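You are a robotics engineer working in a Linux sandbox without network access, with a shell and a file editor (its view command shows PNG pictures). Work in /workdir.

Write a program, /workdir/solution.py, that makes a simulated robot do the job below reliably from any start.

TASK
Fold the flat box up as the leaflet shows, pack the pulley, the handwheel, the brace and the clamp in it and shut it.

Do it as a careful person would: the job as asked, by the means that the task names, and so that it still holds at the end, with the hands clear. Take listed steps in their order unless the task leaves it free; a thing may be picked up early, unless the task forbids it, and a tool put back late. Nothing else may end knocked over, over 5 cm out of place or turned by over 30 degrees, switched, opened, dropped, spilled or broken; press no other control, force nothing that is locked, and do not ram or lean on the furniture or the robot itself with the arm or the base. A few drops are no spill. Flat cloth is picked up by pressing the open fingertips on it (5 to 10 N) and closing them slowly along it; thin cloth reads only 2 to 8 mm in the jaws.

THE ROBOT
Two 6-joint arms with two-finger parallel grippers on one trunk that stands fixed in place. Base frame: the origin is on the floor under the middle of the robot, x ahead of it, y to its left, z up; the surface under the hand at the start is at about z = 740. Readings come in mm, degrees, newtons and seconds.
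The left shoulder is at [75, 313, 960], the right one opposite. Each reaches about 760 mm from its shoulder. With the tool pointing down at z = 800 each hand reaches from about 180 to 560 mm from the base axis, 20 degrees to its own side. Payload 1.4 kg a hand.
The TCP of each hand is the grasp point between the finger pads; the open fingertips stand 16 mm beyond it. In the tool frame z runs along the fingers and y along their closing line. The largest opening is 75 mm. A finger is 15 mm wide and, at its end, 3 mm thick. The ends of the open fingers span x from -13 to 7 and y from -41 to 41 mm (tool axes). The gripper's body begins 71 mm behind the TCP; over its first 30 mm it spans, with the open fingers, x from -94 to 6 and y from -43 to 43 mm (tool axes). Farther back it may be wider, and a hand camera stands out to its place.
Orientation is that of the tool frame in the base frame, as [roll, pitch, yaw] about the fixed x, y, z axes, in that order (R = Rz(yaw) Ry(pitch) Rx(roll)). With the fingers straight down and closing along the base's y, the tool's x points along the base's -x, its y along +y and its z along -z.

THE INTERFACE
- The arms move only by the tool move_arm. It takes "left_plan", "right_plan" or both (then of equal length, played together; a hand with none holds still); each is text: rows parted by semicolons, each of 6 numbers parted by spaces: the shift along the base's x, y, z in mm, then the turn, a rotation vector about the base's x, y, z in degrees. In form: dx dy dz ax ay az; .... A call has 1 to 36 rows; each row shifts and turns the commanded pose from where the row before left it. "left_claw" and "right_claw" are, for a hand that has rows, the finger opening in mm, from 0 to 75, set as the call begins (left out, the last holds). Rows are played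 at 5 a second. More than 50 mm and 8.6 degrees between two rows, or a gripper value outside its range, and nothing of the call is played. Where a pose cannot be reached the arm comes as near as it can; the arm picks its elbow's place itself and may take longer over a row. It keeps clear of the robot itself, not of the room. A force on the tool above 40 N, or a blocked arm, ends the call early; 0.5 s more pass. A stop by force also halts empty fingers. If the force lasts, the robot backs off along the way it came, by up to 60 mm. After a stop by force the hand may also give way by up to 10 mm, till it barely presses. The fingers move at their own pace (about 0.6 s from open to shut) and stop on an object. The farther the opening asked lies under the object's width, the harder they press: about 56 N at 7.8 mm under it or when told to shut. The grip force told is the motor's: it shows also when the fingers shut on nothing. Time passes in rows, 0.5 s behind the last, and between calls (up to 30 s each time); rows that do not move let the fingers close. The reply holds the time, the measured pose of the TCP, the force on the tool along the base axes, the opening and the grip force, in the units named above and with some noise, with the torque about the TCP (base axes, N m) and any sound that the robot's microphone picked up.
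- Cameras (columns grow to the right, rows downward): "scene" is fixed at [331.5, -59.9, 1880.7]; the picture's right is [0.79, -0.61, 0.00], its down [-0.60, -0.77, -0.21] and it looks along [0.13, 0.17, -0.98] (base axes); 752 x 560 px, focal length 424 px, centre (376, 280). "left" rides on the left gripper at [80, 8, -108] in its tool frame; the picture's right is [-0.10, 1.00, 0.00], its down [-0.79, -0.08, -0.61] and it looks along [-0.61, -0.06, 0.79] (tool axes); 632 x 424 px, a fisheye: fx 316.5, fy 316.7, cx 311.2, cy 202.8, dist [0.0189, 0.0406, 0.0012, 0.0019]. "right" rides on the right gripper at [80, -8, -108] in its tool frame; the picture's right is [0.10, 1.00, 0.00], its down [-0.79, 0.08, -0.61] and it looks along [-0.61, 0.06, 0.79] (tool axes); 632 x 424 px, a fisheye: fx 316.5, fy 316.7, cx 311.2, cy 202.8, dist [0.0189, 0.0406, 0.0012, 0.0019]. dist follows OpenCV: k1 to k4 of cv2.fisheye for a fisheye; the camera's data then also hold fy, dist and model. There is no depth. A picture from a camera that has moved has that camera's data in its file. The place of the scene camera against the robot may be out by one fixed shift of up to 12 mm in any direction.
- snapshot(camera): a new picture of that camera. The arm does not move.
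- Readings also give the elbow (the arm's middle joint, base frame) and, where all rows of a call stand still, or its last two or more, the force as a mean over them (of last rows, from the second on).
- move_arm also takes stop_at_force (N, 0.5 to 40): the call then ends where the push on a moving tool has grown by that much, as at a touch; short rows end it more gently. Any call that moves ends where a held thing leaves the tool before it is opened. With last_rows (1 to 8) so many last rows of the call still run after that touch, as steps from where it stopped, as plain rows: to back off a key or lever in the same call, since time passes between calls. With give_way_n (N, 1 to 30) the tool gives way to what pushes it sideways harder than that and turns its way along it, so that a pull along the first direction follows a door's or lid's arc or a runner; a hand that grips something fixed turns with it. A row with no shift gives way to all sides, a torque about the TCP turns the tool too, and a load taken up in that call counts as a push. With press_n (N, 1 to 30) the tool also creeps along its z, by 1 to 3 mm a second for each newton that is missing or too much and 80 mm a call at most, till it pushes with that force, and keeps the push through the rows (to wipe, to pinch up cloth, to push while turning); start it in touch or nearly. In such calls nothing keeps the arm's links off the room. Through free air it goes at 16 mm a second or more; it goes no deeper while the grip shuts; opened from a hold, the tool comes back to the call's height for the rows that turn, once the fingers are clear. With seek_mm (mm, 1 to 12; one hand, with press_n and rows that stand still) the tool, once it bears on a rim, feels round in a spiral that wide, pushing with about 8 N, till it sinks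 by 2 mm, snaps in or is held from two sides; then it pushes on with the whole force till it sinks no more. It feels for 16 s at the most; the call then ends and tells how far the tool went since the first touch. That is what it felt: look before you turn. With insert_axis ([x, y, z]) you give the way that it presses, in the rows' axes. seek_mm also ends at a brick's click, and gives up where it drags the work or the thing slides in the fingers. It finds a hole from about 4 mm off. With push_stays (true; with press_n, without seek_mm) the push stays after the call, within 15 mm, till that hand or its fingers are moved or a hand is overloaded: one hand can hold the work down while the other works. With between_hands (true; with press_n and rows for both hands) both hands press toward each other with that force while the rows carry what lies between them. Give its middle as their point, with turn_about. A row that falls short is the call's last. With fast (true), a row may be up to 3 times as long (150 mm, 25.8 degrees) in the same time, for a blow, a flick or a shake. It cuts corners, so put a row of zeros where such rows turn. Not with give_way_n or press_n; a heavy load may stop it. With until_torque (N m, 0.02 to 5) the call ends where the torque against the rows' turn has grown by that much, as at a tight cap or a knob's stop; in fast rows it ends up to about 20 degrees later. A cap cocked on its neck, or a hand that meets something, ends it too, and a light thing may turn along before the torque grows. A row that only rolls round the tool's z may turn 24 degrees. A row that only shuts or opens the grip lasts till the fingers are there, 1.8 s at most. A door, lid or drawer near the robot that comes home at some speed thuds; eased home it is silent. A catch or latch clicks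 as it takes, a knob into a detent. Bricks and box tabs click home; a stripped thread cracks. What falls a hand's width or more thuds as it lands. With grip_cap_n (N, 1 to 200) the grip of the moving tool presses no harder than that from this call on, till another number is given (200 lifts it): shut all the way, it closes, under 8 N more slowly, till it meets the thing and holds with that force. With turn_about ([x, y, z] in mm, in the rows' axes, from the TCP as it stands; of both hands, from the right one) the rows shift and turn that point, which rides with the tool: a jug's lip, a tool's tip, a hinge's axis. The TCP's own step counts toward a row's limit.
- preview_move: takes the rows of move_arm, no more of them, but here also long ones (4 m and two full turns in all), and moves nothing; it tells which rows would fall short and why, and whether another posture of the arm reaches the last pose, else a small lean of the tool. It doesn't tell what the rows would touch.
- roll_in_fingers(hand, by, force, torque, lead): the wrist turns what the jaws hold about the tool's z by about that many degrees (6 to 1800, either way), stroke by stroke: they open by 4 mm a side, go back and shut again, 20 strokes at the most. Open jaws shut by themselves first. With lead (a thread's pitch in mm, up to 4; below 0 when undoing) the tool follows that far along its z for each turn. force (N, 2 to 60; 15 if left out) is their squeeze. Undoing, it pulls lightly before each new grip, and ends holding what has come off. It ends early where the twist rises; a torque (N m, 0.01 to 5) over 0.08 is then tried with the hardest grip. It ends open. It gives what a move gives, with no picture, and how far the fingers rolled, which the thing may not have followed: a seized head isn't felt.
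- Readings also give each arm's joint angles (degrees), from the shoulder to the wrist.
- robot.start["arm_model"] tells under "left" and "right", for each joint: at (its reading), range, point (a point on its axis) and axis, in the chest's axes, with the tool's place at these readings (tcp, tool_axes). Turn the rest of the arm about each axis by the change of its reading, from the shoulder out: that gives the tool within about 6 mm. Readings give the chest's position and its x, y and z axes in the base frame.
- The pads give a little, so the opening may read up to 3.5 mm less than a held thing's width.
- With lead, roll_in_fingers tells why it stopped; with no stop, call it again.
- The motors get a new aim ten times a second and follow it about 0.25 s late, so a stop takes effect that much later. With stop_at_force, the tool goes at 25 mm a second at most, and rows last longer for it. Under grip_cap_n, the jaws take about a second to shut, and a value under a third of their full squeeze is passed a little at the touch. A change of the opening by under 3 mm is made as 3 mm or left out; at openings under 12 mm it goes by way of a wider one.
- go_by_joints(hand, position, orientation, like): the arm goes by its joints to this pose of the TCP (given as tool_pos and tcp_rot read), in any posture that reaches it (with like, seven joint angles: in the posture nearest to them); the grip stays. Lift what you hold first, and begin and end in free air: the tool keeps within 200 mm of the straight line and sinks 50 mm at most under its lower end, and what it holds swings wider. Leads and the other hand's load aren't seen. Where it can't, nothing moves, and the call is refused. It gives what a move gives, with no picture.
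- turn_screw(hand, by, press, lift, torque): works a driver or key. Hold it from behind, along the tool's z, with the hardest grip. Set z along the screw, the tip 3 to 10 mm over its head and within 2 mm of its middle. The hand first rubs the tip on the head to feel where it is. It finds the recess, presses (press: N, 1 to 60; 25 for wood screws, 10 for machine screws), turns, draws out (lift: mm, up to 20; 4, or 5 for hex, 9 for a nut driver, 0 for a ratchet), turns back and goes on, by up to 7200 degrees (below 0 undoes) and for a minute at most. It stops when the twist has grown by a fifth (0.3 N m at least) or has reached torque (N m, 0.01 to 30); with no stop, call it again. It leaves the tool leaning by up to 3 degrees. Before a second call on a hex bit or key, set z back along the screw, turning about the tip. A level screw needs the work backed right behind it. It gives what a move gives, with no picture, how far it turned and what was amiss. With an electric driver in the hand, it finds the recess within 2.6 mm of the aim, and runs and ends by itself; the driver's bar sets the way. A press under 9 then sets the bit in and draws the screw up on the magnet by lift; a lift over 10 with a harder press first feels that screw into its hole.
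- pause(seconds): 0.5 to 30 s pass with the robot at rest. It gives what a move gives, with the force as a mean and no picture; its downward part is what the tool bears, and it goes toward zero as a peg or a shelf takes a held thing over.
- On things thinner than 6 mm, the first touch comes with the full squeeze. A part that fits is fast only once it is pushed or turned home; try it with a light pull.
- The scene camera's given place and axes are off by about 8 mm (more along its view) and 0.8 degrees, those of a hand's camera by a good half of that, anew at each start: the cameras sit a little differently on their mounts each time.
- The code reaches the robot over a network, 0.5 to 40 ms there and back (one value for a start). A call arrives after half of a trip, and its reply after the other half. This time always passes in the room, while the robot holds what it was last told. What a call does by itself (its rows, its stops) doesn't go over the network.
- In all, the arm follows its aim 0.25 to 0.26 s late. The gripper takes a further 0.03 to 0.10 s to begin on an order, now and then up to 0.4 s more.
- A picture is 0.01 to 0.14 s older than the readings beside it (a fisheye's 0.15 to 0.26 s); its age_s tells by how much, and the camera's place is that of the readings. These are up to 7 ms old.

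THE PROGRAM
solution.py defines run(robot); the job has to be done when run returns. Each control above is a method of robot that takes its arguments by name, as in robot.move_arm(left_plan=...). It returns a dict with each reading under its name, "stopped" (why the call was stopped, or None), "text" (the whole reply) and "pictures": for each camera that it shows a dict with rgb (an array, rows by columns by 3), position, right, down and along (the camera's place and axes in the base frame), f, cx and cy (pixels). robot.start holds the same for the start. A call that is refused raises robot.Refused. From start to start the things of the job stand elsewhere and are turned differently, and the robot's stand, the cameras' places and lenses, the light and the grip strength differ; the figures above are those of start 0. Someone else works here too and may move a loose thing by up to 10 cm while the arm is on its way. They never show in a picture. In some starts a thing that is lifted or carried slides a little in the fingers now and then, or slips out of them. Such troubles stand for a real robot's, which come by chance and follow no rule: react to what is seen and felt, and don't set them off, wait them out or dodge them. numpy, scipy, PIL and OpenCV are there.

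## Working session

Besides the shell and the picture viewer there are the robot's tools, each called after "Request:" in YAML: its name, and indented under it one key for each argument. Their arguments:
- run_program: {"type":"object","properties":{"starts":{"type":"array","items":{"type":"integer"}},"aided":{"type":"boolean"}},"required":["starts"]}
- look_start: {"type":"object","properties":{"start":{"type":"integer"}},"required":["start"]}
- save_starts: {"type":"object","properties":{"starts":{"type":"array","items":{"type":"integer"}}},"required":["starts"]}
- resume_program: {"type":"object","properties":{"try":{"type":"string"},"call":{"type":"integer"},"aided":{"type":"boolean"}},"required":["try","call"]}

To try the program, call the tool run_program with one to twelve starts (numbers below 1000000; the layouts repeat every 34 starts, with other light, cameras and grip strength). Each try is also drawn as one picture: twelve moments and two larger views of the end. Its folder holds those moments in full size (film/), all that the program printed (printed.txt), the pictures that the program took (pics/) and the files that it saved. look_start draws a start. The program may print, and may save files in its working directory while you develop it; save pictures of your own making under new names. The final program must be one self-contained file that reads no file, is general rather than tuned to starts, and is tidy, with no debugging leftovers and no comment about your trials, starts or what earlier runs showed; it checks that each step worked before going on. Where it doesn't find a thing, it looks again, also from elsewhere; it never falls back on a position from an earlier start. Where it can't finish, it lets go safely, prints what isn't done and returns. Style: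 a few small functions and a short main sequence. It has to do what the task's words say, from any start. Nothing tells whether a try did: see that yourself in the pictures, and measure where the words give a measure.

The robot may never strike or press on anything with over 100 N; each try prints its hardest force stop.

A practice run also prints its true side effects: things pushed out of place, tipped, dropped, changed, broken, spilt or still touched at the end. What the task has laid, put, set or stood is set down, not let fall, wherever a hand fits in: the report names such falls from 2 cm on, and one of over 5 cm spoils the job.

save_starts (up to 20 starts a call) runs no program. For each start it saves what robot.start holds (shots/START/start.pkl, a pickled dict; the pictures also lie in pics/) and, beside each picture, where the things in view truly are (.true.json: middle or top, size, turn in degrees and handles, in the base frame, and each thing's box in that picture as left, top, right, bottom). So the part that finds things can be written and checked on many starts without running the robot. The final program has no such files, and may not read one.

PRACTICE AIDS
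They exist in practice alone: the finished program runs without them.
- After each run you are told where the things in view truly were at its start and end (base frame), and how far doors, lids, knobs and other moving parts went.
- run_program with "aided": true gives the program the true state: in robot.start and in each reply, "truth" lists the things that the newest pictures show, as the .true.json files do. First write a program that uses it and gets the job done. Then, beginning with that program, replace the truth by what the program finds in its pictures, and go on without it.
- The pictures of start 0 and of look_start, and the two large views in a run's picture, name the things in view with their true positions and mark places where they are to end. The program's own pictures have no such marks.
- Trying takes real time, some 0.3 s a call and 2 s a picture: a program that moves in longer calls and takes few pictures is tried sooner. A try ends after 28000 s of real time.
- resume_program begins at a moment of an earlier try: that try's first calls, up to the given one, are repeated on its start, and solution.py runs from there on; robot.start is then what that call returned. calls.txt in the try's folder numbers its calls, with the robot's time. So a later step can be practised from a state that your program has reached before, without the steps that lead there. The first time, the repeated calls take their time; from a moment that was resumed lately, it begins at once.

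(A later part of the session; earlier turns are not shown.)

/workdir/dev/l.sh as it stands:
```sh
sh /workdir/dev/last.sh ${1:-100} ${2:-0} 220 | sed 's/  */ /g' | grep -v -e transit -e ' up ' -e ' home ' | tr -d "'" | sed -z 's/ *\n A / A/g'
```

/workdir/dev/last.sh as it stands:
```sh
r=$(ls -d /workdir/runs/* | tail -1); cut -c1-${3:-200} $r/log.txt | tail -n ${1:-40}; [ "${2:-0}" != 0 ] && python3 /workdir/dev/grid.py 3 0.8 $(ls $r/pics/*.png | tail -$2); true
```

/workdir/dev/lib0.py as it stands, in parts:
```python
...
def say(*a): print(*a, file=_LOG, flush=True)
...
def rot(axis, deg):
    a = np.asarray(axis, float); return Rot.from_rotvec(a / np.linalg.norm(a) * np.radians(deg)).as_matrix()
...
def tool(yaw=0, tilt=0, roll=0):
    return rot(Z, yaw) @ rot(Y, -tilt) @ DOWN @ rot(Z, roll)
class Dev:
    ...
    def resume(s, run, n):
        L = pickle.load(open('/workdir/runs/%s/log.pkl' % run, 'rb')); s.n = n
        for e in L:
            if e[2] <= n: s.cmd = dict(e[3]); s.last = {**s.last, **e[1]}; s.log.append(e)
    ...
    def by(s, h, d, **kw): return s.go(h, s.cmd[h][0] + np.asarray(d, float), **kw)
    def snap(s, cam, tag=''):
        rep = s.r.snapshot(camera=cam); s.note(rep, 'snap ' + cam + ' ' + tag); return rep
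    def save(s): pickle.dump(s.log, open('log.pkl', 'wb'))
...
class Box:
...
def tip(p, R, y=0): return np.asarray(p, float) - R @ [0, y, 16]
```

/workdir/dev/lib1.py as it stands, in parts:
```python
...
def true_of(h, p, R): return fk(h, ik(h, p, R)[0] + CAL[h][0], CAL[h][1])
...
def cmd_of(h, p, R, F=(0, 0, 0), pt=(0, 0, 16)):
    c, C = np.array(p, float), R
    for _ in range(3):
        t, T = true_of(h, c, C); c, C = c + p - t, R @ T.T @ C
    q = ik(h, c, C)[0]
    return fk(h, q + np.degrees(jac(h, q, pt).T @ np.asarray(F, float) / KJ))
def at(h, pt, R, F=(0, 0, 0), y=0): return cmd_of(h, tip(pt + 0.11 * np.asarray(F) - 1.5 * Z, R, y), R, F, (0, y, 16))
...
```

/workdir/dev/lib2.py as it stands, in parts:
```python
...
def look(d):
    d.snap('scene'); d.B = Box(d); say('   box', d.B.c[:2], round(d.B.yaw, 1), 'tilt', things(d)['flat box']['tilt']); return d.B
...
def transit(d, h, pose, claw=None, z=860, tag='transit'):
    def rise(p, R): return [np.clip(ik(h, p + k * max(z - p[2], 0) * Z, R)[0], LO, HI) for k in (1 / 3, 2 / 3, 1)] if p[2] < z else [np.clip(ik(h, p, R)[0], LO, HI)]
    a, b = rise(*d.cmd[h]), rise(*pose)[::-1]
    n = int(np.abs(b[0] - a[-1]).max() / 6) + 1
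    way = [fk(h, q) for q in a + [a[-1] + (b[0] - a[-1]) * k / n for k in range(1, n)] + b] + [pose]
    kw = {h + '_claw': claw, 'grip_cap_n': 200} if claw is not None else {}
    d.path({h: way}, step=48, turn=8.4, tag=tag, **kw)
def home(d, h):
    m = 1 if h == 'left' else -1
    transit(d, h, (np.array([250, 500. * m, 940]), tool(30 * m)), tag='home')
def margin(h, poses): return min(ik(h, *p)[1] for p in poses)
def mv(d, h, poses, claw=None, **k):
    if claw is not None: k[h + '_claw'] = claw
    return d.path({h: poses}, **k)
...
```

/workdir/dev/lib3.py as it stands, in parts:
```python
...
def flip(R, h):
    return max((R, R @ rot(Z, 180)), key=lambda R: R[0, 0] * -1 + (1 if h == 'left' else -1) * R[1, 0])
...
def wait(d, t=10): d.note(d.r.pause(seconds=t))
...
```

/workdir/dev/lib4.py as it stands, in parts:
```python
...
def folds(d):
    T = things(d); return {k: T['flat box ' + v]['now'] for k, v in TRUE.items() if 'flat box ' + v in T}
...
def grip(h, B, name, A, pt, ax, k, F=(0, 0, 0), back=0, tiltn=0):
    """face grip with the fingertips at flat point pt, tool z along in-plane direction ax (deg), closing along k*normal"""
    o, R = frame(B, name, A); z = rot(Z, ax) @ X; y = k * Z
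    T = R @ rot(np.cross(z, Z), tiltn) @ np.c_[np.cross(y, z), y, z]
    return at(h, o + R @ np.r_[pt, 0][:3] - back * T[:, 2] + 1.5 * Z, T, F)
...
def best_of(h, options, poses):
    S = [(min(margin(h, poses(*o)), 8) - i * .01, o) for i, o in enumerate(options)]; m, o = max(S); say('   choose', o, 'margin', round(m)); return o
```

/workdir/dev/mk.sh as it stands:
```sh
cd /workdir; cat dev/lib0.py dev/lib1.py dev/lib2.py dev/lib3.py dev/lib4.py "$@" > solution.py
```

```bash
cd /workdir; tail -3 runs/059_start5/calls.txt | cut -c1-100; cat >> dev/lib4.py <<'E'
def pin_floor(d, B, h='left', lean=40, F=14, y=-15):
    R = rot(B.R[:, 0], lean) @ flip(tool(B.yaw + 90), h)
    P = lambda y, z, f=0: at(h, B(0, y, z), R, -f * Z)
    transit(d, h, P(y - 10, 75), 60); mv(d, h, [P(y, 3)] + [P(y, 3, F * k / 3) for k in (1, 2, 3)], step=10, tag='pin')
    return lambda: mv(d, h, [P(y, 3), P(y - 20, 90)], step=15, tag=' up ')
def wing(d, B, h, sx, top=155):
    n = 'wingR' if sx > 0 else 'wingL'; d.snap('scene'); A = {**d.F, **folds(d)}; d.F = A; w0 = A[n]
    G = lambda k, ax, g, w, back=0, a=None: grip(h, B, n, {**A, 'back': A['back'] + g, n: w}, (sx * 119, 252), ax, k, back=back)
    k, ax, g = best_of(h, [(k, ax, g) for g in (10, 0, 20, 30) for ax in (-90, -90 - 10 * sx, -90 + 10 * sx) for k in (1, -1)], lambda k, ax, g: [G(k, ax, 0, w0, 60)] + [G(k, ax, g, w) for w in np.linspace(w0, top, 5)])
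    transit(d, h, G(k, ax, 0, w0, 60), 50, z=980); mv(d, h, [G(k, ax, 0, w0)], step=14, tag=' up '); mv(d, h, [G(k, ax, 0, w0)], 0, hold=3, tag='grip')
    mv(d, h, [G(k, ax, g, w) for w in np.linspace(w0, top, 16)], hold=1, tag='twist'); wait(d); d.snap('scene'); say(folds(d))
    mv(d, h, [G(k, ax, g * (w - 92) / (top - 92), w) for w in np.linspace(top, 92, 8)], tag=' up ')
    mv(d, h, [G(k, ax, 0, 92), G(k, ax, 0, 92, 70)], 24, step=15, tag='off')
E
cat > dev/e26.py <<'E'
def run(robot):
    d = Dev(robot); d.resume('059_start5', 318); d.B = B = Box(d); h = 'right'; d.by('left', [0, 10, 60]); B = look(d); A = d.F = {'lid': 9.8, 'wingL': 63, 'wingR': 0, **folds(d)}
    pin_floor(d, B)
    G = lambda k, a, b, f, back=0, fy=0: grip(h, B, 'flap', dict(back=a, lid=b, flap=f), (0, 303), -90, k, B.R @ [0, fy, 0], back)
    a, b, f = A['back'], A['lid'], A['flap']
    k, = best_of(h, [(1,), (-1,)], lambda k: [G(k, a, b, f), G(k, 90, 0, 0)])
    transit(d, h, G(k, a, b, f, 60), 50); mv(d, h, [G(k, a, b, f)], step=14, tag=' up '); mv(d, h, [G(k, a, b, f)], 0, hold=3, tag='grip')
    mv(d, h, [G(k, a + (90 - a) * t, b * (1 - t), f * (1 - t) - 12 * t, fy=-3 * t) for t in np.linspace(0, 1, 12)], hold=1, tag='raise'); wait(d); d.snap('scene'); say(folds(d))
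    mv(d, h, [G(k, a, 0, 0) for a in (80, 70, 60)], tag='back')
    mv(d, h, [G(k, 55, 0, 0), G(k, 55, 0, 0, 70)], 50, step=14, tag='off'); home(d, h); look(d); say(folds(d))
    d.save()
E
sh dev/mk.sh dev/e26.py
```

```text
316 673.8 s move_arm
317 676.5 s move_arm
318 676.5 s snapshot
```

Request:
resume_program:
  try: "059_start5"
  call: 318
  aided: true

```text
start 5: the program ran to its end; ended at 710 s after 14 calls; force stops 0; side effects: flatbox is still touched; picture: runs/060_start5/film.png
truly, at the start (base frame, mm): flat box middle [483.0, -30.0, 741.0], turned 174.0 degrees; pulley middle [395.0, 237.0, 753.0], turned 27.0 degrees; flat box inside top [483.0, -31.0, 743.0], turned 174.0 degrees; handwheel middle [465.0, 272.0, 753.0], turned 37.0 degrees; brace middle [360.0, 306.0, 753.0], turned 19.0 degrees; clamp middle [429.0, 342.0, 753.0], turned 52.0 degrees; order tray middle [412.0, 289.0, 745.0], turned 27.0 degrees; flat box right side middle [363.0, -16.0, 741.0], turned to 0.0 degrees (shut 90.0, open 0.0); flat box right back ear middle [351.0, -123.0, 741.0], turned to 0.0 degrees (shut 90.0, open 0.0); flat box right front ear middle [375.0, 93.0, 741.0], turned to -0.0 degrees (shut 90.0, open 0.0); flat box right lid wing middle [349.0, -230.0, 741.0], turned to 0.0 degrees (shut 90.0, open 0.0); flat box inner wall middle [501.0, 132.0, 741.0], turned to 0.0 degrees (shut 90.0, open 0.0); flat box back wall middle [471.0, -137.0, 741.0], turned to -0.0 degrees (shut 90.0, open 0.0); flat box wall top middle [498.0, 105.0, 741.0], turned to -0.0 degrees (shut 90.0, open 0.0); flat box front wall middle [495.0, 78.0, 741.0], turned to -0.0 degrees (shut 90.0, open 0.0); flat box lid middle [459.0, -240.0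, 741.0], turned to 0.0 degrees (shut 90.0, open 0.0)
truly, at the end (base frame, mm): flat box middle [417.0, -100.0, 741.0], turned 178.0 degrees; pulley middle [395.0, 237.0, 753.0], turned 27.0 degrees; flat box inside top [417.0, -102.0, 743.0], turned 178.0 degrees; handwheel middle [465.0, 272.0, 753.0], turned 37.0 degrees; brace middle [360.0, 306.0, 753.0], turned 19.0 degrees; clamp middle [429.0, 342.0, 753.0], turned 52.0 degrees; flat box inner wall middle [420.0, -23.0, 767.0], turned to 98.3 degrees (shut 90.0, open 0.0); flat box front wall middle [420.0, -16.0, 766.0], turned to 89.5 degrees (shut 90.0, open 0.0); flat box wall top middle [420.0, -19.0, 790.0], turned to 80.7 degrees (shut 90.0, open 0.0); flat box left front ear middle [488.0, -22.0, 766.0], turned to 89.9 degrees (shut 90.0, open 0.0); flat box right side middle [320.0, -97.0, 766.0], turned to 88.6 degrees (shut 90.0, open 0.0); flat box left side middle [514.0, -104.0, 766.0], turned to 88.7 degrees (shut 90.0, open 0.0); flat box right back ear middle [344.0, -180.0, 766.0], turned to 85.6 degrees (shut 90.0, open 0.0); flat box left back ear middle [484.0, -186.0, 766.0], turned to 85.5 degrees (shut 90.0, open 0.0); flat box back wall middle [413.0, -204.0, 756.0], turned to 36.6 degrees (shut 90.0, open 0.0); flat box lid middle [411.0, -273.0, 832.0], turned to 14.4 degrees (shut 90.0, open 0.0)
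truly, parts that move: flat box right side turns from 90 (shut) to 0 (open) degrees: 0 at the start, 0 to 88.8 on the way, 88.6 at the end; flat box right back ear turns from 90 (shut) to 0 (open) degrees: 0 at the start, 0 to 88.5 on the way, 85.6 at the end; flat box right front ear turns from 90 (shut) to 0 (open) degrees: -0 at the start, -0 to -0 on the way, -0 at the end; flat box right lid wing turns from 90 (shut) to 0 (open) degrees: 0 at the start, 0 to 0.8 on the way, 0.8 at the end; flat box inner wall turns from 90 (shut) to 0 (open) degrees: 0 at the start, 0 to 98.3 on the way, 98.3 at the end; flat box back wall turns from 90 (shut) to 0 (open) degrees: -0 at the start, -0 to 77.6 on the way, 36.6 at the end; flat box wall top turns from 90 (shut) to 0 (open) degrees: -0 at the start, -0 to 80.7 on the way, 80.7 at the end; flat box front wall turns from 90 (shut) to 0 (open) degrees: -0 at the start, -0 to 89.9 on the way, 89.5 at the end
```

```bash
cd /workdir; sh dev/l.sh 200 | cut -c1-260; tail -1 runs/060*/calls.txt | cut -c1-60
```

```text
319 l tip [ -3 -111 88] F [ 5 -2 3] w 49.7 g 0 {wall top: 80.7, front wall: 89.5, inner wall: 98.3, left front ear: 89.6, left side: 88.8, right side: 88.7, left back ear: 80.6, right back ear: 81.
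 box [414. -93.8] 177.9 tilt 0
322 pin l tip [ -1 -17 2] F [ -4 4 -24] w 59.0 g 0 {lid: 10.3}
 choose (1,) margin -2
325 grip r tip [ 0 284 58] F [-1 -1 0] w 2.2 g 58 {lid flap: 80.6, lid: 11.9}
326 raise r tip [ -1 85 214] F [-4 -1 8] w 2.2 g 58 {lid flap: -18.1, lid: 19.1, back wall: 76.9, right back ear: 88.4}
{front: 89.5, top: 80.7, inner: 98.3, back: 77.6, lid: 18.4, flap: -18.0, sideR: 88.6, sideL: 88.7, fearL: 89.9, bearR: 88.5}
329 back r tip [ 0 192 189] F [ 3 -1 -3] w 2.2 g 58 {lid flap: -6.0, lid: 16.5, back wall: 49.2, right back ear: 85.7}
330 off STOP r tip [ 1 222 200] F [-6 3 2] w 49.7 g 0 [right hand out of reach, approached as far as the arm can: row 5 (row 5: joint 4 at its end (1 is at the shoulder); short by 9.0 mm and 0.0 degrees)] {lid fla
 box [ 417. -100.2] 177.9 tilt 0
{front: 89.5, top: 80.7, inner: 98.3, back: 36.6, lid: 14.4, sideR: 88.6, sideL: 88.7, fearL: 89.9, bearR: 85.6, bearL: 85.5}
332 710.1 s snapshot
```

```bash
cd /workdir; python3 - <<'E'
import re
s=open('dev/lib4.py').read()
s=s.replace("for ax in (-90, -90 - 10 * sx, -90 + 10 * sx) for k","for ax in (-90, -100, -80, -110, -70) for k").replace("[G(k, ax, 0, w0, 60)] + [G(k, ax, g, w)","[G(k, ax, 0, w0, 45), G(k, ax, 0, 92, 45)] + [G(k, ax, g, w)").replace("G(k, ax, 0, w0, 60), 50, z=980","G(k, ax, 0, w0, 45), 50, z=930").replace("G(k, ax, 0, 92, 70)","G(k, ax, 0, 92, 45)").replace("for g in (10, 0, 20, 30)","for g in (0, 10, -10, 20, 30)")
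open('dev/lib4.py','w').write(s)
E
cat > dev/e27.py <<'E'
def run(robot):
    d = Dev(robot); d.resume('060_start5', 332); d.B = B = Box(d); h = 'right'; d.F = {'wingL': 63, 'wingR': 0, 'flap': 0}
    wing(d, B, h, 1); home(d, h); B = look(d); say(folds(d))
    wing(d, B, h, -1); home(d, h); look(d); say(folds(d))
    d.save()
E
sh dev/mk.sh dev/e27.py
```

```text
(no output)
```

Request:
resume_program:
  try: "060_start5"
  call: 332
  aided: true

```text
start 5: the program ran to its end; ended at 776 s after 22 calls; force stops 0; side effects: flatbox is still touched; picture: runs/061_start5/film.png
truly, at the start (base frame, mm): flat box middle [483.0, -30.0, 741.0], turned 174.0 degrees; pulley middle [395.0, 237.0, 753.0], turned 27.0 degrees; flat box inside top [483.0, -31.0, 743.0], turned 174.0 degrees; handwheel middle [465.0, 272.0, 753.0], turned 37.0 degrees; brace middle [360.0, 306.0, 753.0], turned 19.0 degrees; clamp middle [429.0, 342.0, 753.0], turned 52.0 degrees; order tray middle [412.0, 289.0, 745.0], turned 27.0 degrees; flat box right side middle [363.0, -16.0, 741.0], turned to 0.0 degrees (shut 90.0, open 0.0); flat box right back ear middle [351.0, -123.0, 741.0], turned to 0.0 degrees (shut 90.0, open 0.0); flat box right front ear middle [375.0, 93.0, 741.0], turned to -0.0 degrees (shut 90.0, open 0.0); flat box right lid wing middle [349.0, -230.0, 741.0], turned to 0.0 degrees (shut 90.0, open 0.0); flat box inner wall middle [501.0, 132.0, 741.0], turned to 0.0 degrees (shut 90.0, open 0.0); flat box back wall middle [471.0, -137.0, 741.0], turned to -0.0 degrees (shut 90.0, open 0.0); flat box wall top middle [498.0, 105.0, 741.0], turned to -0.0 degrees (shut 90.0, open 0.0); flat box front wall middle [495.0, 78.0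, 741.0], turned to -0.0 degrees (shut 90.0, open 0.0); flat box lid middle [459.0, -240.0, 741.0], turned to 0.0 degrees (shut 90.0, open 0.0)
truly, at the end (base frame, mm): flat box middle [430.0, -107.0, 741.0], turned 175.0 degrees; pulley middle [395.0, 237.0, 753.0], turned 27.0 degrees; flat box inside top [430.0, -108.0, 743.0], turned 175.0 degrees; handwheel middle [465.0, 272.0, 753.0], turned 37.0 degrees; brace middle [360.0, 306.0, 753.0], turned 19.0 degrees; clamp middle [429.0, 342.0, 753.0], turned 52.0 degrees; flat box inner wall middle [437.0, -30.0, 767.0], turned to 98.3 degrees (shut 90.0, open 0.0); flat box front wall middle [438.0, -23.0, 766.0], turned to 89.5 degrees (shut 90.0, open 0.0); flat box wall top middle [437.0, -26.0, 790.0], turned to 80.7 degrees (shut 90.0, open 0.0); flat box left front ear middle [505.0, -32.0, 766.0], turned to 89.6 degrees (shut 90.0, open 0.0); flat box right side middle [333.0, -98.0, 766.0], turned to 88.7 degrees (shut 90.0, open 0.0); flat box left side middle [527.0, -115.0, 766.0], turned to 88.7 degrees (shut 90.0, open 0.0); flat box right back ear middle [353.0, -183.0, 766.0], turned to 85.6 degrees (shut 90.0, open 0.0); flat box back wall middle [421.0, -211.0, 754.0], turned to 31.8 degrees (shut 90.0, open 0.0); flat box left back ear middle [492.0, -195.0, 766.0], turned to 85.5 degrees (shut 90.0, open 0.0); flat box lid flap middle [405.0, -391.0, 843.0], turned to -9.2 degrees (shut 90.0, open 0.0)
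truly, parts that move: flat box right side turns from 90 (shut) to 0 (open) degrees: 0 at the start, 0 to 88.7 on the way, 88.7 at the end; flat box right back ear turns from 90 (shut) to 0 (open) degrees: 0 at the start, 0 to 88.5 on the way, 85.6 at the end; flat box right front ear turns from 90 (shut) to 0 (open) degrees: -0 at the start, -0 to -0 on the way, -0 at the end; flat box right lid wing turns from 90 (shut) to 0 (open) degrees: 0 at the start, -0.1 to 130.3 on the way, 76.9 at the end; flat box inner wall turns from 90 (shut) to 0 (open) degrees: 0 at the start, 0 to 98.3 on the way, 98.3 at the end; flat box back wall turns from 90 (shut) to 0 (open) degrees: -0 at the start, -0 to 77.6 on the way, 31.8 at the end; flat box wall top turns from 90 (shut) to 0 (open) degrees: -0 at the start, -0 to 80.7 on the way, 80.7 at the end; flat box front wall turns from 90 (shut) to 0 (open) degrees: -0 at the start, -0 to 89.5 on the way, 89.5 at the end
```

```bash
cd /workdir; sh dev/l.sh 200 | cut -c1-260; tail -1 runs/061*/calls.txt | cut -c1-60
```

```text
 choose (1, -90, -10) margin 7
336 grip r tip [119 199 124] F [ 3 -3 0] w 2.2 g 58 {lid flap: 4.5, lid: 14.3}
337 twist r tip [ 97 209 99] F [-4 1 0] w 4.7 g 58 {right lid wing: 126.6, lid: -10.3, lid flap: -37.6}
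{front: 89.4, top: 80.7, inner: 98.3, lid: -11.3, flap: -34.5, sideR: 88.7, sideL: 88.7, wingR: 130.3, fearL: 89.7, bearR: 85.2}
341 off r tip [ 92 206 175] F [0 1 1] w 24.1 g 0 {right lid wing: 76.9, back wall: 31.8}
 box [ 431. -106.8] 175.1 tilt 0
{front: 89.5, top: 80.7, inner: 98.3, back: 31.8, flap: -9.2, sideR: 88.7, sideL: 88.7, fearL: 89.6, bearR: 85.6, bearL: 85.5}
 choose (-1, -90, 0) margin -6
347 grip r tip [-105 192 131] F [-1 0 0] w 0.0 g 43 
348 twist r tip [-71 200 122] F [-4 1 0] w 0.0 g 43 
{front: 89.5, top: 80.7, inner: 98.3, lid: -5.4, flap: -9.2, sideR: 88.7, sideL: 88.7, wingL: 63.2, fearL: 89.6, bearR: 85.6}
352 off STOP r tip [-92 207 152] F [-5 2 2] w 24.1 g 0 [right hand out of reach, approached as far as the arm can: row 4 (row 4: joint 4 at its end (1 is at the shoulder); short by 7.0 mm and 0.0 degrees)] 
 box [ 430.2 -106.6] 174.9 tilt 0
{front: 89.5, top: 80.7, inner: 98.3, back: 31.8, flap: -9.2, sideR: 88.7, sideL: 88.7, fearL: 89.6, bearR: 85.6, bearL: 85.5}
354 776.2 s snapshot
```

```bash
cd /workdir; ls runs/061_start5/pics runs/061_start5/film; python3 - <<'E'
import cv2,glob,numpy as np
f=sorted(glob.glob('runs/061_start5/film/*.png')); ims=[cv2.imread(x) for x in f]; print(ims[0].shape)
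E
```

```text
runs/061_start5/film:
00_677s.png
01_710s.png
02_710s.png
03_710s.png
04_735s.png
05_744s.png
06_744s.png
07_744s.png
08_768s.png
09_776s.png
10_776s.png
11_776s.png

runs/061_start5/pics:
394_scene.json
394_scene.png
395_scene.json
395_scene.png
401_scene.json
401_scene.png
405_scene.json
405_scene.png
406_scene.json
406_scene.png
412_scene.json
412_scene.png
416_scene.json
416_scene.png
(400, 640, 3)
```

View /workdir/runs/061_start5/film.png

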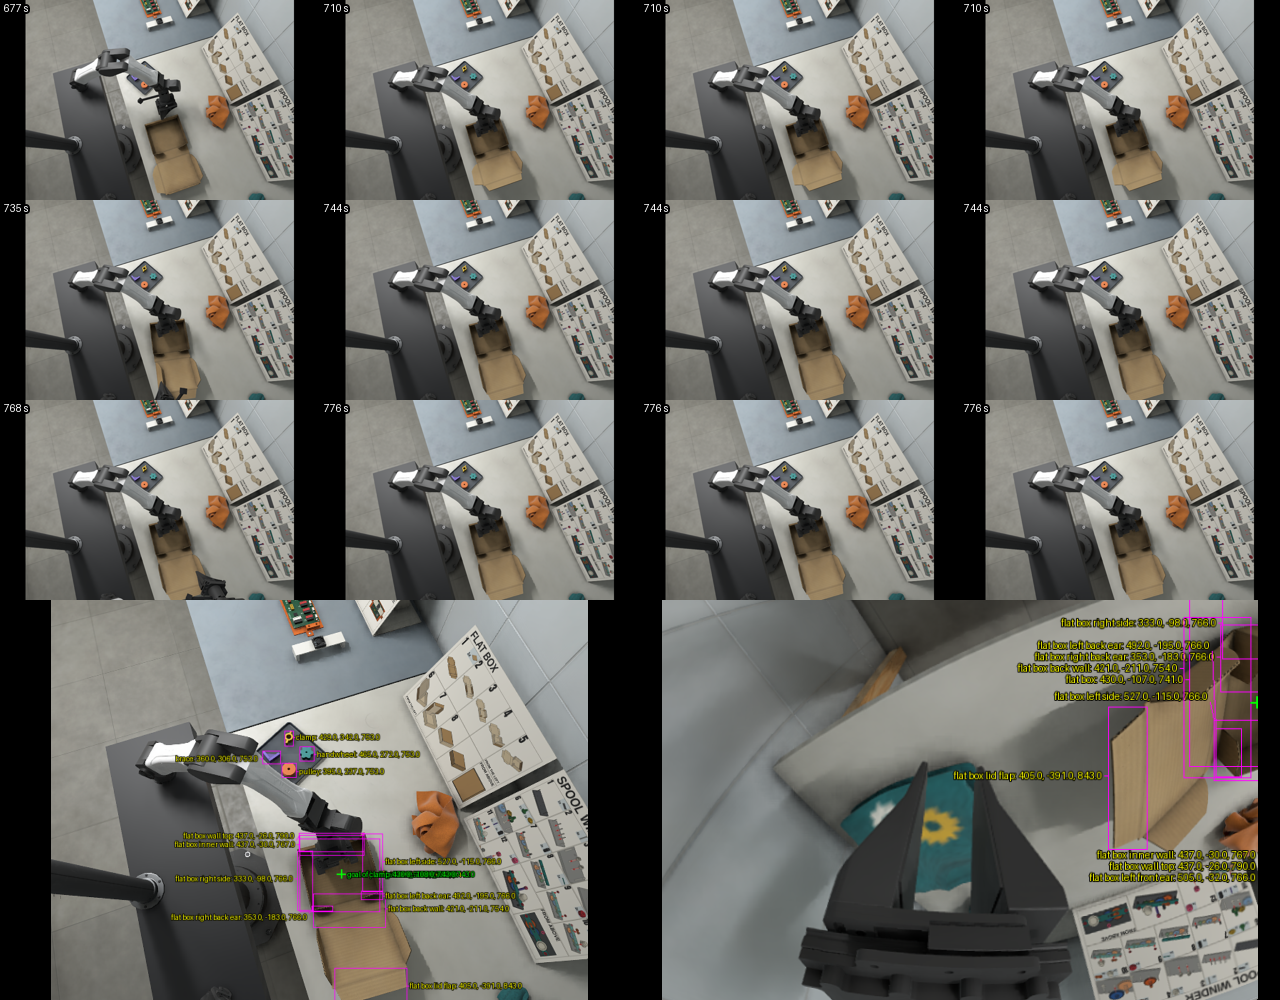

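```bash
cd /workdir; cut -c1-260 dev/prim.py; echo ----; sed -n '/^def crease/,/^def /p' runs/042_start5/solution.py | cut -c1-300; cat runs/042_start5/log.txt | grep -v -e transit -e ' up ' | cut -c1-130 | tail -32
```

```text
def crease(d, B, H, u, L, name, h='right', lean=0):
    """H hinge point on table (base), u outward unit"""
    v = np.cross(Z, u); yaw = np.degrees(np.arctan2(u[1], u[0]))
    R0 = max((rot(u, lean) @ tool(yaw + k) for k in (90, -90)), key=lambda R: min(118 - abs(ik(h, tip(H, rot(v, -a) @ R), rot(v, -a) @ R)[0][5]) for a in (-10, 45)))
    s = np.sign(R0[:, 1] @ u)
    def P(x, z): return H + x * u + (z - 1.5) * Z
    def pose(x, z, phi, y, fx=0, fz=0): return at(h, P(x, z), rot(v, -phi) @ R0, fx * u + fz * Z, y=s * y)
    def go(poses, claw=None, tag='', **k):
        if claw is not None: k[h + '_claw'] = claw
        d.path({h: poses}, tag=name + ' ' + tag, **k)
        p, Q = true_of(h, *d.pose(h)); w = d.last[h + '_gripper_width']; C = Box(d); Hn = C.c + C.R @ B.R.T @ (H - B.c)
        f = lambda y: np.array([(p + Q @ [0, s * y, 16] - Hn) @ u, (p + Q @ [0, s * y, 16] - Hn)[2] + 1.5])
        say('     A', f(-w / 2), 'B', f(w / 2), 'moved', round((Hn - H) @ u))
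    a = L + 5 - 75; F = 26
    go([pose(a, 70, -3.5, -37.5), pose(a, 10, -3.5, -37.5)], 75, 'hover', grip_cap_n=12)
    go([pose(a, 3, -3.5, -37.5)] + [pose(a, 3, -3.5, -37.5, 0, -F * k / 3) for k in (1, 2, 3)], tag='pin', step=6, hold=1)
    for top, w0 in ((15, 69), (25, 68)):
        go([pose(a, 3, -3.5, -w0 / 2, 0, -F)], w0 - (12 if top < 20 else 22), 'pinch', hold=7)
        go([pose(a, 3, phi, -(w0 - (phi + 3.5) ** 2 / (110 if top < 20 else 70)) / 2, -2, -F) for phi in np.linspace(-3.5, top, 6)[1:]], tag='lift', turn=2.5, hold=1)
        go([pose(a, 3, top, -37.5, 0, -F)], 75, 'open', hold=0)
        if top < 20: go([pose(a, 3, phi, -37.5, 0, -F) for phi in (8, -3)], tag='back', turn=5)
    go([pose(a, 3, 25, -37.5), pose(a, 12, 10, -37.5)], tag='unpin', step=8)
    ex = L * np.cos(np.radians(25))
    go([pose(ex + 8, 30, -10, 22), pose(ex + 6, 3.5, -10, 22)], 44, 'straddle', hold=1, grip_cap_n=200)
    go([pose(ex - 10, 7.5, -10, 0)], 26, 'close', hold=1)
    go([pose(ex - 10, 7.5, -10, 0)], 0, 'close', grip_cap_n=20, hold=6)
    r = L - 12
    def arc(th, r, off=0): e = np.radians(th); return r * np.cos(e) + off * np.sin(e), 1.5 + r * np.sin(e) - off * np.cos(e)
    go([pose(ex - 13, 13, -10, 0)], tag='rise', step=2, hold=2)
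    go([pose(*arc(80, r), -10, 0)], tag='rise', step=2, hold=3)
    go([pose(*arc(th, r), th - 90, 0, 0, -3) for th in range(85, 136, 10)], 0, 'turn', grip_cap_n=200, turn=5, hold=1)
    go([pose(*arc(135, r), 45, 0, -4, -10)], tag='load', step=5)
    go([pose(*arc(137, r, 1.5), 42, 12, -4, -11)], 24, 'open', hold=1)
    go([pose(*arc(th, r, 1.5), phi, 12, fx, fz) for th, phi, fx, fz in ((145, 30, -4, -12), (155, 18, -3, -13), (167, 8, -2, -15), (178, 2, 0, -20))], tag='flat', step=6, turn=5, hold=2)
    d.snap(h)
    go([pose(*arc(th, r, 1.5), 2, 12, fx, fz) for th, fx, fz in ((160, -2, -12), (140, -3, -7), (120, -2, -3), (100, 0, 0), (80, 0, 0))], tag='release', step=10)
    go([pose(6, 80, 0, 0)], tag='up', hold=1)
----
def crease(d, hx, hy, ang, L, name, h='right', F=21, top=46):
    B = Box(d); u = rot(Z, ang) @ B.R[:, 0]; H = B(hx, hy, 0); v = np.cross(Z, u); yaw = B.yaw + ang
    def pose(x, z, phi, y, fx=0, fz=0, yf=None):
        R = rot(v, -phi) @ R0; F = fx * u + fz * Z
        return cmd_of(h, tip(H + x * u + (z - .5) * Z + .11 * F, R, s * y), R, F, (0, s * (y if yf is None else yf), 16))
    def arc(th, r, off=1.5): e = np.radians(th); return r * np.cos(e) + off * np.sin(e), 1.5 + r * np.sin(e) - off * np.cos(e)
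    opts = []
    for lean in (0, -10, 10, -20, 20, -30, 30):
        for k in (90, -90):
            R0 = rot(u, lean) @ tool(yaw + k); s = np.sign(R0[:, 1] @ u); a = L - 71
            m = margin(h, [pose(a, 15, -5, -37.5), pose(a, 3, 38, -30, -2, -F), pose(a, 3, top, -10, -2, -F)])
            opts.append((min(m, 5) - abs(lean) / 30 + m / 1e3, m, lean, k, R0, s))
    _, m, lean, k, R0, s = max(opts, key=lambda o: o[0]); say(name, 'margin', round(m), 'lean', lean, k)
    W = lambda: d.last[h + '_gripper_width']; G = lambda: d.last[h + '_grip_force']
    def finger(y):
        p, R = true_of(h, *d.pose(h)); return (p + R @ [0, s * y * W() / 2, 16] - H) @ u
    def go(poses, claw=None, tag='', **k):
        Dev.show = lambda *a: None; mv(d, h, poses, claw, **k); Dev.show = show
        f = -np.array(d.last[h + '_contact_force'])
        if tag or d.last['stopped']: say(d.n, tag, 'A %.0f w %.0f F %.0f %.0f g%.0f' % (finger(-1), W(), f @ u, f[2], G()), things(d).get('flat box ' + name, {}).get('now'), (d.last['stopped'] or '')[:70])
    st = lambda: '%.0f/%.0f/%.0f/%.0f/%.0f' % (finger(-1), W(), G(), d.last[h + '_contact_force'][2], things(d).get('flat box ' + name, {}).get('now', -9))
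    def pinned(phi, w, fx=-7): return pose(a, z, phi, -w / 2, fx, -F)
    def level(): return z - np.clip((F + 3 - d.last[h + '_contact_force'][2]) / 3, -2, 2)
    gap, phi, z = 3.5, -4, 3
    transit(d, h, pose(L + gap, 20, phi, 37.5), 75)
    for attempt in range(5):
        x = L + gap; a = x - 75
        go([pose(x, 15, phi, 37.5), pose(x, 4, phi, 37.5), pose(x, 0, phi, 37.5, 0, -2)] + [pose(a, 3, phi, -37.5, 0, -f, -22) for f in (9, 16)], step=6); a0, b0 = finger(-1), finger(1)
        go([pose(a, 3, phi, -(75 - j) / 2, -1, -16, -26) for j in np.linspace(0, 7, 9)], 55, 'pinch', grip_cap_n=10)
        if G() > 4: break
        if b0 - finger(1) < 8: phi += 1.2; gap -= 1
        else: phi -= 1; gap += 2
        go([pose(a, 3, -2, -30, 0, -6), pose(a, 3, -2, -30), pose(a, 20, -2, -37.5)], 75, grip_cap_n=200, step=8)
    a = finger(-1) + 1
    def step(p, dw, claw, cap, fx, n=4):
        nonlocal phi, z
        w = W(); go([pinned(phi + (p - phi) * j, w - dw * j, fx) for j in np.linspace(0, 1, n + 1)[1:]], np.clip(w - claw, 0, 75), grip_cap_n=cap); phi = p; z = level(); out.append(st())
    for stroke in range(6):
        out = []
        for k, p in enumerate((6, 14, 22, 30, 38) if stroke else (4, 10, 16)):
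            if stroke: step(p, 1 + stroke + k / 2, (9, 12)[k % 2], 9, -3)
            else: step(p, 1, (5, 8)[k % 2], 15, -7)
            if G() < 2 or d.last['stopped']: break
        step(phi - 6, -10, -10, 30, -2, 2)
        step(-2, W() - 75, W() - 75, 30, -1, 2 + int(phi / 6)); say('  lift', *out); out = []
        for k in range(8):
            b = finger(1); step(phi, 7, (10, 13)[k % 2], 10 if stroke > 1 else 9, -3)
            if finger(1) < 9 or G() > 5 and (b - finger(1) < 3 or stroke < 2): break
        say('  close', *out)
        if finger(1) < .4 * L: break
    out = []
    for p in (10, 22, 34, top): step(p, max(W() - 3 + a * np.cos(np.radians(p)), 0) if p > 10 else 3, 9, 13, -4, 5)
    say('  curl', *out)
    if L < 45:
        r = 27; w = W() + 8
        go([pose(*arc(th, r), phi, w / 2, fx, fz) for th, phi, fx, fz in ((138, 42, -3, -12), (147, 30, -4, -12), (157, 18, -3, -13), (167, 8, -2, -15), (178, 2, 0, -18))], w, grip_cap_n=200, tag='flat', step=6, turn=5, hold=1)
        go([pose(*arc(th, r), 2, w / 2, fx, fz) for th, fx, fz in ((160, -2, -12), (140, -3, -7), (120, -2, -3), (100, 0, 0), (80, 0, 0))] + [pose(8, 80, 0, w / 2)], step=10, tag='free')
    else:
        go([pose(a, 3, top, -25, 0, -12), pose(a, 3, 30, -37.5, 0, -10), pose(a, 3, 20, -37.5), pose(a, 25, 10, -37.5), pose(a, 80, 0, -37.5)], 75, 'free', grip_cap_n=200)
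def run(robot):
   box [391. -96.] -180.0 tilt 0
left side margin 14 lean 0 -90
109 pinch A -12 w 60 F -3 -18 g7 0.5 
  lift -17/60/15/21/8 -18/59/12/25/16 -18/58/14/24/24 -15/68/0/24/6 -11/75/0/23/6
  close -11/66/0/23/6 -11/59/13/22/8
  lift -13/58/10/22/18 -12/55/8/25/22 -9/49/8/21/29 -7/46/7/21/35 -6/44/11/18/43 -7/53/0/24/17 -4/74/0/29/12
  close -4/64/0/26/12 -4/52/0/25/12 -6/45/13/24/13
  lift -6/45/12/26/21 -7/45/13/22/29 -7/44/12/20/38 -7/44/12/21/46 -7/44/10/19/54 -8/53/0/22/23 -5/75/0/29/19
  close -5/65/0/28/19 -5/52/0/24/19 -6/44/8/25/20 -7/44/9/24/20
  lift -8/44/7/27/28 -8/44/6/22/37 -7/43/13/22/45 -8/43/11/20/54 -8/43/10/20/62 -9/52/0/22/28 -6/74/0/29/25
  close -7/65/0/27/25 -7/53/0/26/25 -7/44/4/25/26 -7/42/14/24/27
  lift -8/41/8/26/36 -8/41/8/24/44 -8/41/7/22/53 -9/41/5/22/61 -9/40/9/19/70 -10/49/0/22/34 -7/75/0/28/34
160  A -4 w 20 F -6 -7 g2 64.5 stopped in row 4 (right hand): the held thing left the tool; the comma
161  A -5 w 6 F -4 -12 g3 81.7 stopped in row 4 (right hand): the held thing left the tool; the comma
  close -7/66/0/27/34 -7/53/0/26/34 -8/43/0/25/34 -8/31/3/24/50 -4/20/2/7/64 -5/6/3/12/82
  curl -13/3/15/34/99 -13/3/17/35/110 -14/8/16/25/116 -15/14/15/24/119
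166 free A -17 w 75 F 8 0 g0 64.6 
167 home r tip [147 414 172] F [ 2 -1 -1] w 74.9 g 0   
   box [388. -91.] 179.0 tilt 0
right side margin 9 lean 0 -90
171 pinch A -16 w 63 F -8 -29 g8 0.6 
  lift -16/63/15/32/10 -18/62/12/31/18 -18/61/16/32/27 -17/71/0/25/8 -16/75/1/15/8
  close -16/64/0/22/8 -16/62/12/28/9
  lift -17/62/8/26/19 -17/60/9/29/30 -17/58/6/26/42 -17/56/8/26/53 -16/53/6/28/63 -15/62/0/23/29 -14/75/0/12/29
  close -14/66/0/16/29 -14/58/11/23/29
192  A -2 w 39 F -3 -5 g2 63.0 stopped in row 4 (right hand): the force on the tool passed its limit 
  lift -13/54/14/27/35 -12/50/9/28/47 -11/46/7/26/57 -9/42/6/25/66 -2/39/2/5/63 -14/48/0/17/33 -13/74/0/21/33
  close -13/64/0/22/33 -12/52/0/26/33 -13/41/0/25/33 -13/28/1/21/53 -13/18/0/28/66
  curl -14/9/0/20/89 -15/3/9/22/107 -17/4/16/25/117 -24/9/15/28/122
204 free A -20 w 75 F 2 0 g0 65.4 
205 home r tip [126 417 174] F [-1  0  1] w 74.9 g 0   
   box [408. -92.] 177.0 tilt 0
```

```bash
cd /workdir; cat >> dev/lib4.py <<'E'
def scissor(d, h, hx, hy, ang, L, z0=60, lam=22, F=16, wend=17):
    B = Box(d); u = rot(Z, ang) @ B.R[:, 0]; v = np.cross(Z, u); H = B(hx, hy, 0); a = L + 6
    def P(k, lean, z, phi, w, f=0):
        R0 = rot(u, lean) @ tool(B.yaw + ang + k); s = np.sign(R0[:, 1] @ u)
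        return at(h, H - a * u + z * Z, rot(v, -phi) @ R0, -f * Z, y=-s * w / 2)
    o = best_of(h, [(k, l) for l in (0, 10, -10, 20, -20) for k in (90, -90)], lambda *o: [P(*o, z0, 0, 75), P(*o, 3, lam, 50, F), P(*o, 3, lam, 17, F)])
    transit(d, h, P(*o, z0, 0, 75), 75)
    mv(d, h, [P(*o, 10, 0, 75), P(*o, 3, 0, 75)] + [P(*o, 3, 0, 75, F * k / 3) for k in (1, 2, 3)], step=10, tag='pin')
    for phi, w in ((0, 63), (5, a + 7), (lam, a + 4), (lam, a - 6), (lam, a - 16), (lam, wend)):
        mv(d, h, [P(*o, 3, phi, w, F)], w, step=4, turn=5, tag='sc')
    wait(d); d.snap('scene'); say(folds(d))
    for phi, w in ((lam, 35), (lam, 55), (0, 70)): mv(d, h, [P(*o, 3, phi, w, F / 2)], w, step=8, tag=' up ')
    mv(d, h, [P(*o, 3, 0, 70), P(*o, z0 + 10, 0, 70)], step=12, tag='off')
E
cat > dev/e28.py <<'E'
def run(robot):
    d = Dev(robot); d.resume('061_start5', 354); d.B = B = Box(d); h = 'right'
    scissor(d, h, 93.5, 215, 0, 38.3, 125); home(d, h); look(d); say(folds(d))
    scissor(d, h, -93.5, 215, 180, 38.3, 80); home(d, h); look(d); say(folds(d))
    d.save()
E
sh dev/mk.sh dev/e28.py
```

```text
(no output)
```

Request:
resume_program:
  try: "061_start5"
  call: 354
  aided: true

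```text
start 5: the program ran to its end; ended at 852 s after 32 calls; force stops 0; side effects: flatbox is still touched; picture: runs/062_start5/film.png
truly, at the start (base frame, mm): flat box middle [483.0, -30.0, 741.0], turned 174.0 degrees; pulley middle [395.0, 237.0, 753.0], turned 27.0 degrees; flat box inside top [483.0, -31.0, 743.0], turned 174.0 degrees; handwheel middle [465.0, 272.0, 753.0], turned 37.0 degrees; brace middle [360.0, 306.0, 753.0], turned 19.0 degrees; clamp middle [429.0, 342.0, 753.0], turned 52.0 degrees; order tray middle [412.0, 289.0, 745.0], turned 27.0 degrees; flat box right side middle [363.0, -16.0, 741.0], turned to 0.0 degrees (shut 90.0, open 0.0); flat box right back ear middle [351.0, -123.0, 741.0], turned to 0.0 degrees (shut 90.0, open 0.0); flat box right front ear middle [375.0, 93.0, 741.0], turned to -0.0 degrees (shut 90.0, open 0.0); flat box right lid wing middle [349.0, -230.0, 741.0], turned to 0.0 degrees (shut 90.0, open 0.0); flat box inner wall middle [501.0, 132.0, 741.0], turned to 0.0 degrees (shut 90.0, open 0.0); flat box back wall middle [471.0, -137.0, 741.0], turned to -0.0 degrees (shut 90.0, open 0.0); flat box wall top middle [498.0, 105.0, 741.0], turned to -0.0 degrees (shut 90.0, open 0.0); flat box front wall middle [495.0, 78.0, 741.0], turned to -0.0 degrees (shut 90.0, open 0.0); flat box lid middle [459.0, -240.0, 741.0], turned to 0.0 degrees (shut 90.0, open 0.0)
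truly, at the end (base frame, mm): flat box middle [427.0, -106.0, 741.0], turned 174.0 degrees; pulley middle [395.0, 237.0, 753.0], turned 27.0 degrees; flat box inside top [427.0, -108.0, 743.0], turned 174.0 degrees; handwheel middle [465.0, 272.0, 753.0], turned 37.0 degrees; brace middle [360.0, 306.0, 753.0], turned 19.0 degrees; clamp middle [429.0, 342.0, 753.0], turned 52.0 degrees; flat box inner wall middle [435.0, -30.0, 767.0], turned to 98.3 degrees (shut 90.0, open 0.0); flat box front wall middle [436.0, -23.0, 766.0], turned to 89.5 degrees (shut 90.0, open 0.0); flat box wall top middle [435.0, -26.0, 790.0], turned to 80.7 degrees (shut 90.0, open 0.0); flat box left front ear middle [503.0, -33.0, 766.0], turned to 89.6 degrees (shut 90.0, open 0.0); flat box right side middle [331.0, -97.0, 766.0], turned to 88.7 degrees (shut 90.0, open 0.0); flat box left side middle [524.0, -116.0, 766.0], turned to 88.7 degrees (shut 90.0, open 0.0); flat box right back ear middle [349.0, -182.0, 766.0], turned to 85.5 degrees (shut 90.0, open 0.0); flat box left back ear middle [488.0, -196.0, 766.0], turned to 85.4 degrees (shut 90.0, open 0.0); flat box back wall middle [416.0, -214.0, 742.0], turned to 1.5 degrees (shut 90.0, open 0.0); flat box lid middle [406.0, -317.0, 743.0], turned to -0.9 degrees (shut 90.0, open 0.0)
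truly, parts that move: flat box right side turns from 90 (shut) to 0 (open) degrees: 0 at the start, 0 to 88.7 on the way, 88.7 at the end; flat box right back ear turns from 90 (shut) to 0 (open) degrees: 0 at the start, 0 to 85.6 on the way, 85.5 at the end; flat box right front ear turns from 90 (shut) to 0 (open) degrees: -0 at the start, -0 to -0 on the way, -0 at the end; flat box right lid wing turns from 90 (shut) to 0 (open) degrees: 0 at the start, -0.1 to 148.6 on the way, 88.6 at the end; flat box inner wall turns from 90 (shut) to 0 (open) degrees: 0 at the start, 0 to 98.3 on the way, 98.3 at the end; flat box back wall turns from 90 (shut) to 0 (open) degrees: -0 at the start, -0 to 52.9 on the way, 1.5 at the end; flat box wall top turns from 90 (shut) to 0 (open) degrees: -0 at the start, -0 to 80.7 on the way, 80.7 at the end; flat box front wall turns from 90 (shut) to 0 (open) degrees: -0 at the start, -0 to 89.5 on the way, 89.5 at the end
```

```bash
cd /workdir; sh dev/l.sh 200 | cut -c1-200; tail -1 runs/062*/calls.txt | cut -c1-60
```

```text
 choose (90, 0) margin 8
356 pin r tip [ 88 218 -2] F [ -3 1 -14] w 74.9 g 0 {lid flap: 1.6}
357 sc r tip [ 83 217 -1] F [ 1 -1 -13] w 62.6 g 0 
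358 sc r tip [ 77 217 1] F [ -2 -1 -13] w 50.8 g 0 {right lid wing: 82.6}
359 sc r tip [ 74 217 8] F [ -4 -1 -14] w 47.2 g 0 {right lid wing: 100.4}
360 sc r tip [ 71 218 7] F [ -4 1 -17] w 38.2 g 0 {right lid wing: 112.5}
361 sc r tip [ 71 218 6] F [ -6 0 -12] w 28.4 g 2 {right lid wing: 128.3}
362 sc r tip [ 70 218 4] F [-7 -1 -9] w 17.6 g 2 {right lid wing: 148.6}
{front: 89.5, top: 80.7, inner: 98.3, back: 0.0, lid: -0.0, flap: 1.6, sideR: 88.7, sideL: 88.7, wingR: 148.6, fearL: 89.6}
368 off r tip [ 84 217 132] F [-1 0 3] w 70.2 g 0 {left back ear: 85.4}
 box [ 429. -106.6] 174.8 tilt 0
{front: 89.5, top: 80.7, inner: 98.3, back: 1.5, lid: -0.9, sideR: 88.7, sideL: 88.7, fearL: 89.6, bearR: 85.5, bearL: 85.4}
 choose (90, 0) margin 8
372 pin r tip [-88 215 -1] F [ 2 0 -16] w 74.9 g 0 
373 sc r tip [-82 214 -1] F [ 3 1 -17] w 63.0 g 0 
374 sc r tip [-77 214 1] F [ 3 0 -16] w 50.8 g 0 {left lid wing: 81.3}
375 sc r tip [-73 215 8] F [ 1 0 -16] w 47.5 g 0 {left lid wing: 99.2}
376 sc r tip [-69 215 6] F [ 2 1 -15] w 38.5 g 0 {left lid wing: 112.3}
377 sc r tip [-69 214 5] F [ 3 -1 -8] w 28.8 g 2 {left lid wing: 127.6}
378 sc r tip [-67 213 3] F [ 5 0 -5] w 17.3 g 4 {left lid wing: 147.6}
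{front: 89.5, top: 80.7, inner: 98.3, back: 0.0, lid: -0.0, flap: 1.5, sideR: 88.7, sideL: 88.7, wingL: 148.3, fearL: 89.6}
384 off r tip [-84 217 89] F [ 0 -1 2] w 69.8 g 0 
 box [ 427.2 -106.4] 174.3 tilt 0
{front: 89.5, top: 80.7, inner: 98.3, back: 1.5, lid: -0.9, sideR: 88.7, sideL: 88.7, fearL: 89.6, bearR: 85.5, bearL: 85.4}
386 851.7 s snapshot
```

```bash
cd /workdir; cat >> dev/lib4.py <<'E'
def bite(d, hx, hy, ang, L, name, h='right', F=21):
    B = Box(d); u = rot(Z, ang) @ B.R[:, 0]; H = B(hx, hy, 0); v = np.cross(Z, u); yaw = B.yaw + ang
    def pose(x, z, phi, y, fx=0, fz=0, yf=None):
        R = rot(v, -phi) @ R0; F = fx * u + fz * Z
        return cmd_of(h, tip(H + x * u + (z - .5) * Z + .11 * F, R, s * y), R, F, (0, s * (y if yf is None else yf), 16))
    opts = []
    for lean in (0, -10, 10, -20, 20, -30, 30):
        for k in (90, -90):
            R0 = rot(u, lean) @ tool(yaw + k); s = np.sign(R0[:, 1] @ u); a = L - 71
            m = margin(h, [pose(a, 15, -5, -37.5), pose(a, 3, 22, -30, -2, -F)])
            opts.append((min(m, 5) - abs(lean) / 30 + m / 1e3, m, lean, k, R0, s))
    _, m, lean, k, R0, s = max(opts, key=lambda o: o[0]); say(name, 'margin', round(m), 'lean', lean, k)
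    W = lambda: d.last[h + '_gripper_width']; G = lambda: d.last[h + '_grip_force']
    def finger(y):
        p, R = true_of(h, *d.pose(h)); return (p + R @ [0, s * y * W() / 2, 16] - H) @ u
    def go(poses, claw=None, **k):
        Dev.show = lambda *a: None; mv(d, h, poses, claw, **k); Dev.show = show
        if d.last['stopped']: say(d.n, d.last['stopped'][:70])
    st = lambda: '%.0f/%.0f/%.0f/%.0f/%.0f' % (finger(-1), W(), G(), d.last[h + '_contact_force'][2], folds(d).get(name, -9))
    def pinned(phi, w, fx=-7): return pose(a, z, phi, -w / 2, fx, -F)
    def level(): return z - np.clip((F + 3 - d.last[h + '_contact_force'][2]) / 3, -2, 2)
    gap, phi, z = 3.5, -4, 3
    transit(d, h, pose(L + gap, 20, phi, 37.5), 75); d.snap(h)
    for attempt in range(5):
        x = L + gap; a = x - 75
        go([pose(x, 15, phi, 37.5), pose(x, 4, phi, 37.5), pose(x, 0, phi, 37.5, 0, -2)] + [pose(a, 3, phi, -37.5, 0, -f, -22) for f in (9, 16)], step=6); a0, b0 = finger(-1), finger(1)
        go([pose(a, 3, phi, -(75 - j) / 2, -1, -16, -26) for j in np.linspace(0, 7, 9)], 55, grip_cap_n=10); say('  pinch', st())
        if G() > 4: break
        if b0 - finger(1) < 8: phi += 1.2; gap -= 1
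        else: phi -= 1; gap += 2
        go([pose(a, 3, -2, -30, 0, -6), pose(a, 3, -2, -30), pose(a, 20, -2, -37.5)], 75, grip_cap_n=200, step=8)
    a = finger(-1) + 1; out = []
    def step(p, dw, claw, cap, fx, n=4):
        nonlocal phi, z
        w = W(); go([pinned(phi + (p - phi) * j, w - dw * j, fx) for j in np.linspace(0, 1, n + 1)[1:]], np.clip(w - claw, 0, 75), grip_cap_n=cap); phi = p; z = level(); out.append(st())
    for k, p in enumerate((4, 10, 16)):
        step(p, 1, (5, 8)[k % 2], 15, -7)
        if G() < 2 or d.last['stopped']: break
    wait(d); out.append(st())
    go([pinned(phi - 6, 70, -2), pose(a, 3, phi - 8, -37.5), pose(a, 25, 0, -37.5)], 75, grip_cap_n=200, step=8); out.append(st()); say('  lift', *out)
def push(d, hx, hy, ang, L, name, h='right', lam=15, top=115, H0=6):
    B = Box(d); u = rot(Z, ang) @ B.R[:, 0]; H = B(hx, hy, 1.5); v = np.cross(Z, u); th0 = folds(d)[name]
    def P(k, lean, lam, th, f=0, out=0, dz=0):
        R0 = rot(u, lean) @ tool(B.yaw + ang + k); s = np.sign(R0[:, 1] @ u); t = np.radians(th)
        phi = np.interp(th, [0, 45, 90, 120], [-lam, -lam, -5, 5]); R = rot(v, -phi) @ R0
        e = H + L * (np.cos(t) * u + np.sin(t) * Z) + (1.5 + out) * u
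        deep = np.interp(th, [0, 30, 90, 120], [0, 14, 14, 12]); p = e + deep * R[:, 2] + dz * Z
        if th > 90: p = H + (L - 13) * (np.cos(t) * u + np.sin(t) * Z) + 1.5 * u
        p[2] = max(p[2], 742.5)
        return at(h, p, R, -f * u, y=s * 25)
    o = best_of(h, [(k, l, m) for m in (lam, 10, 5) for l in (0, 10, -10, 20, -20) for k in (90, -90)], lambda *o: [P(*o, th0, 0, 10, 30), P(*o, th0), P(*o, top, 5)])
    transit(d, h, P(*o, th0, 0, 10, 25), 50); mv(d, h, [P(*o, th0, 0, 10, -8), P(*o, th0, 0, 0, -8)], step=10, tag='down')
    mv(d, h, [P(*o, th0, H0, 0, -8)], step=8, tag='load')
    for ths in ((20, 30), (45, 60), (75, 90, 100, top)): mv(d, h, [P(*o, t, H0) for t in ths if t > th0], step=4, turn=4, tag='push')
    wait(d); mv(d, h, [P(*o, 90), P(*o, 55), P(*o, 55, 0, 0, 45)], step=12, tag='off')
def pin_at(d, h, x, y, lean, F=20, ang=90):
    B = Box(d); R = rot(B.R[:, 0], lean) @ flip(tool(B.yaw + ang), h); P = lambda z, f=0: at(h, B(x, y, z), R, -f * Z)
    transit(d, h, P(75), 70); mv(d, h, [P(10), P(3)] + [P(3, F * k / 3) for k in (1, 2, 3)], step=10, tag='pin')
    return lambda: mv(d, h, [P(3), P(80)], step=15, tag=' up ')
E
cat > dev/e29.py <<'E'
def run(robot):
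    d = Dev(robot); d.resume('062_start5', 386); d.B = B = Box(d); h = 'right'
    d.by('left', [0, 10, 30]); d.by('left', [0, 20, 70]); home(d, 'left'); look(d)
    bite(d, 0, 290, 90, 39.2, 'flap'); home(d, h); look(d)
    up = pin_at(d, 'left', 0, 165, 45); d.snap('right'); look(d); say(folds(d))
    push(d, 0, 290, 90, 39.2, 'flap', lam=25); up(); home(d, 'left'); home(d, h); look(d); say(folds(d))
    d.save()
E
sh dev/mk.sh dev/e29.py
```

```text
(no output)
```

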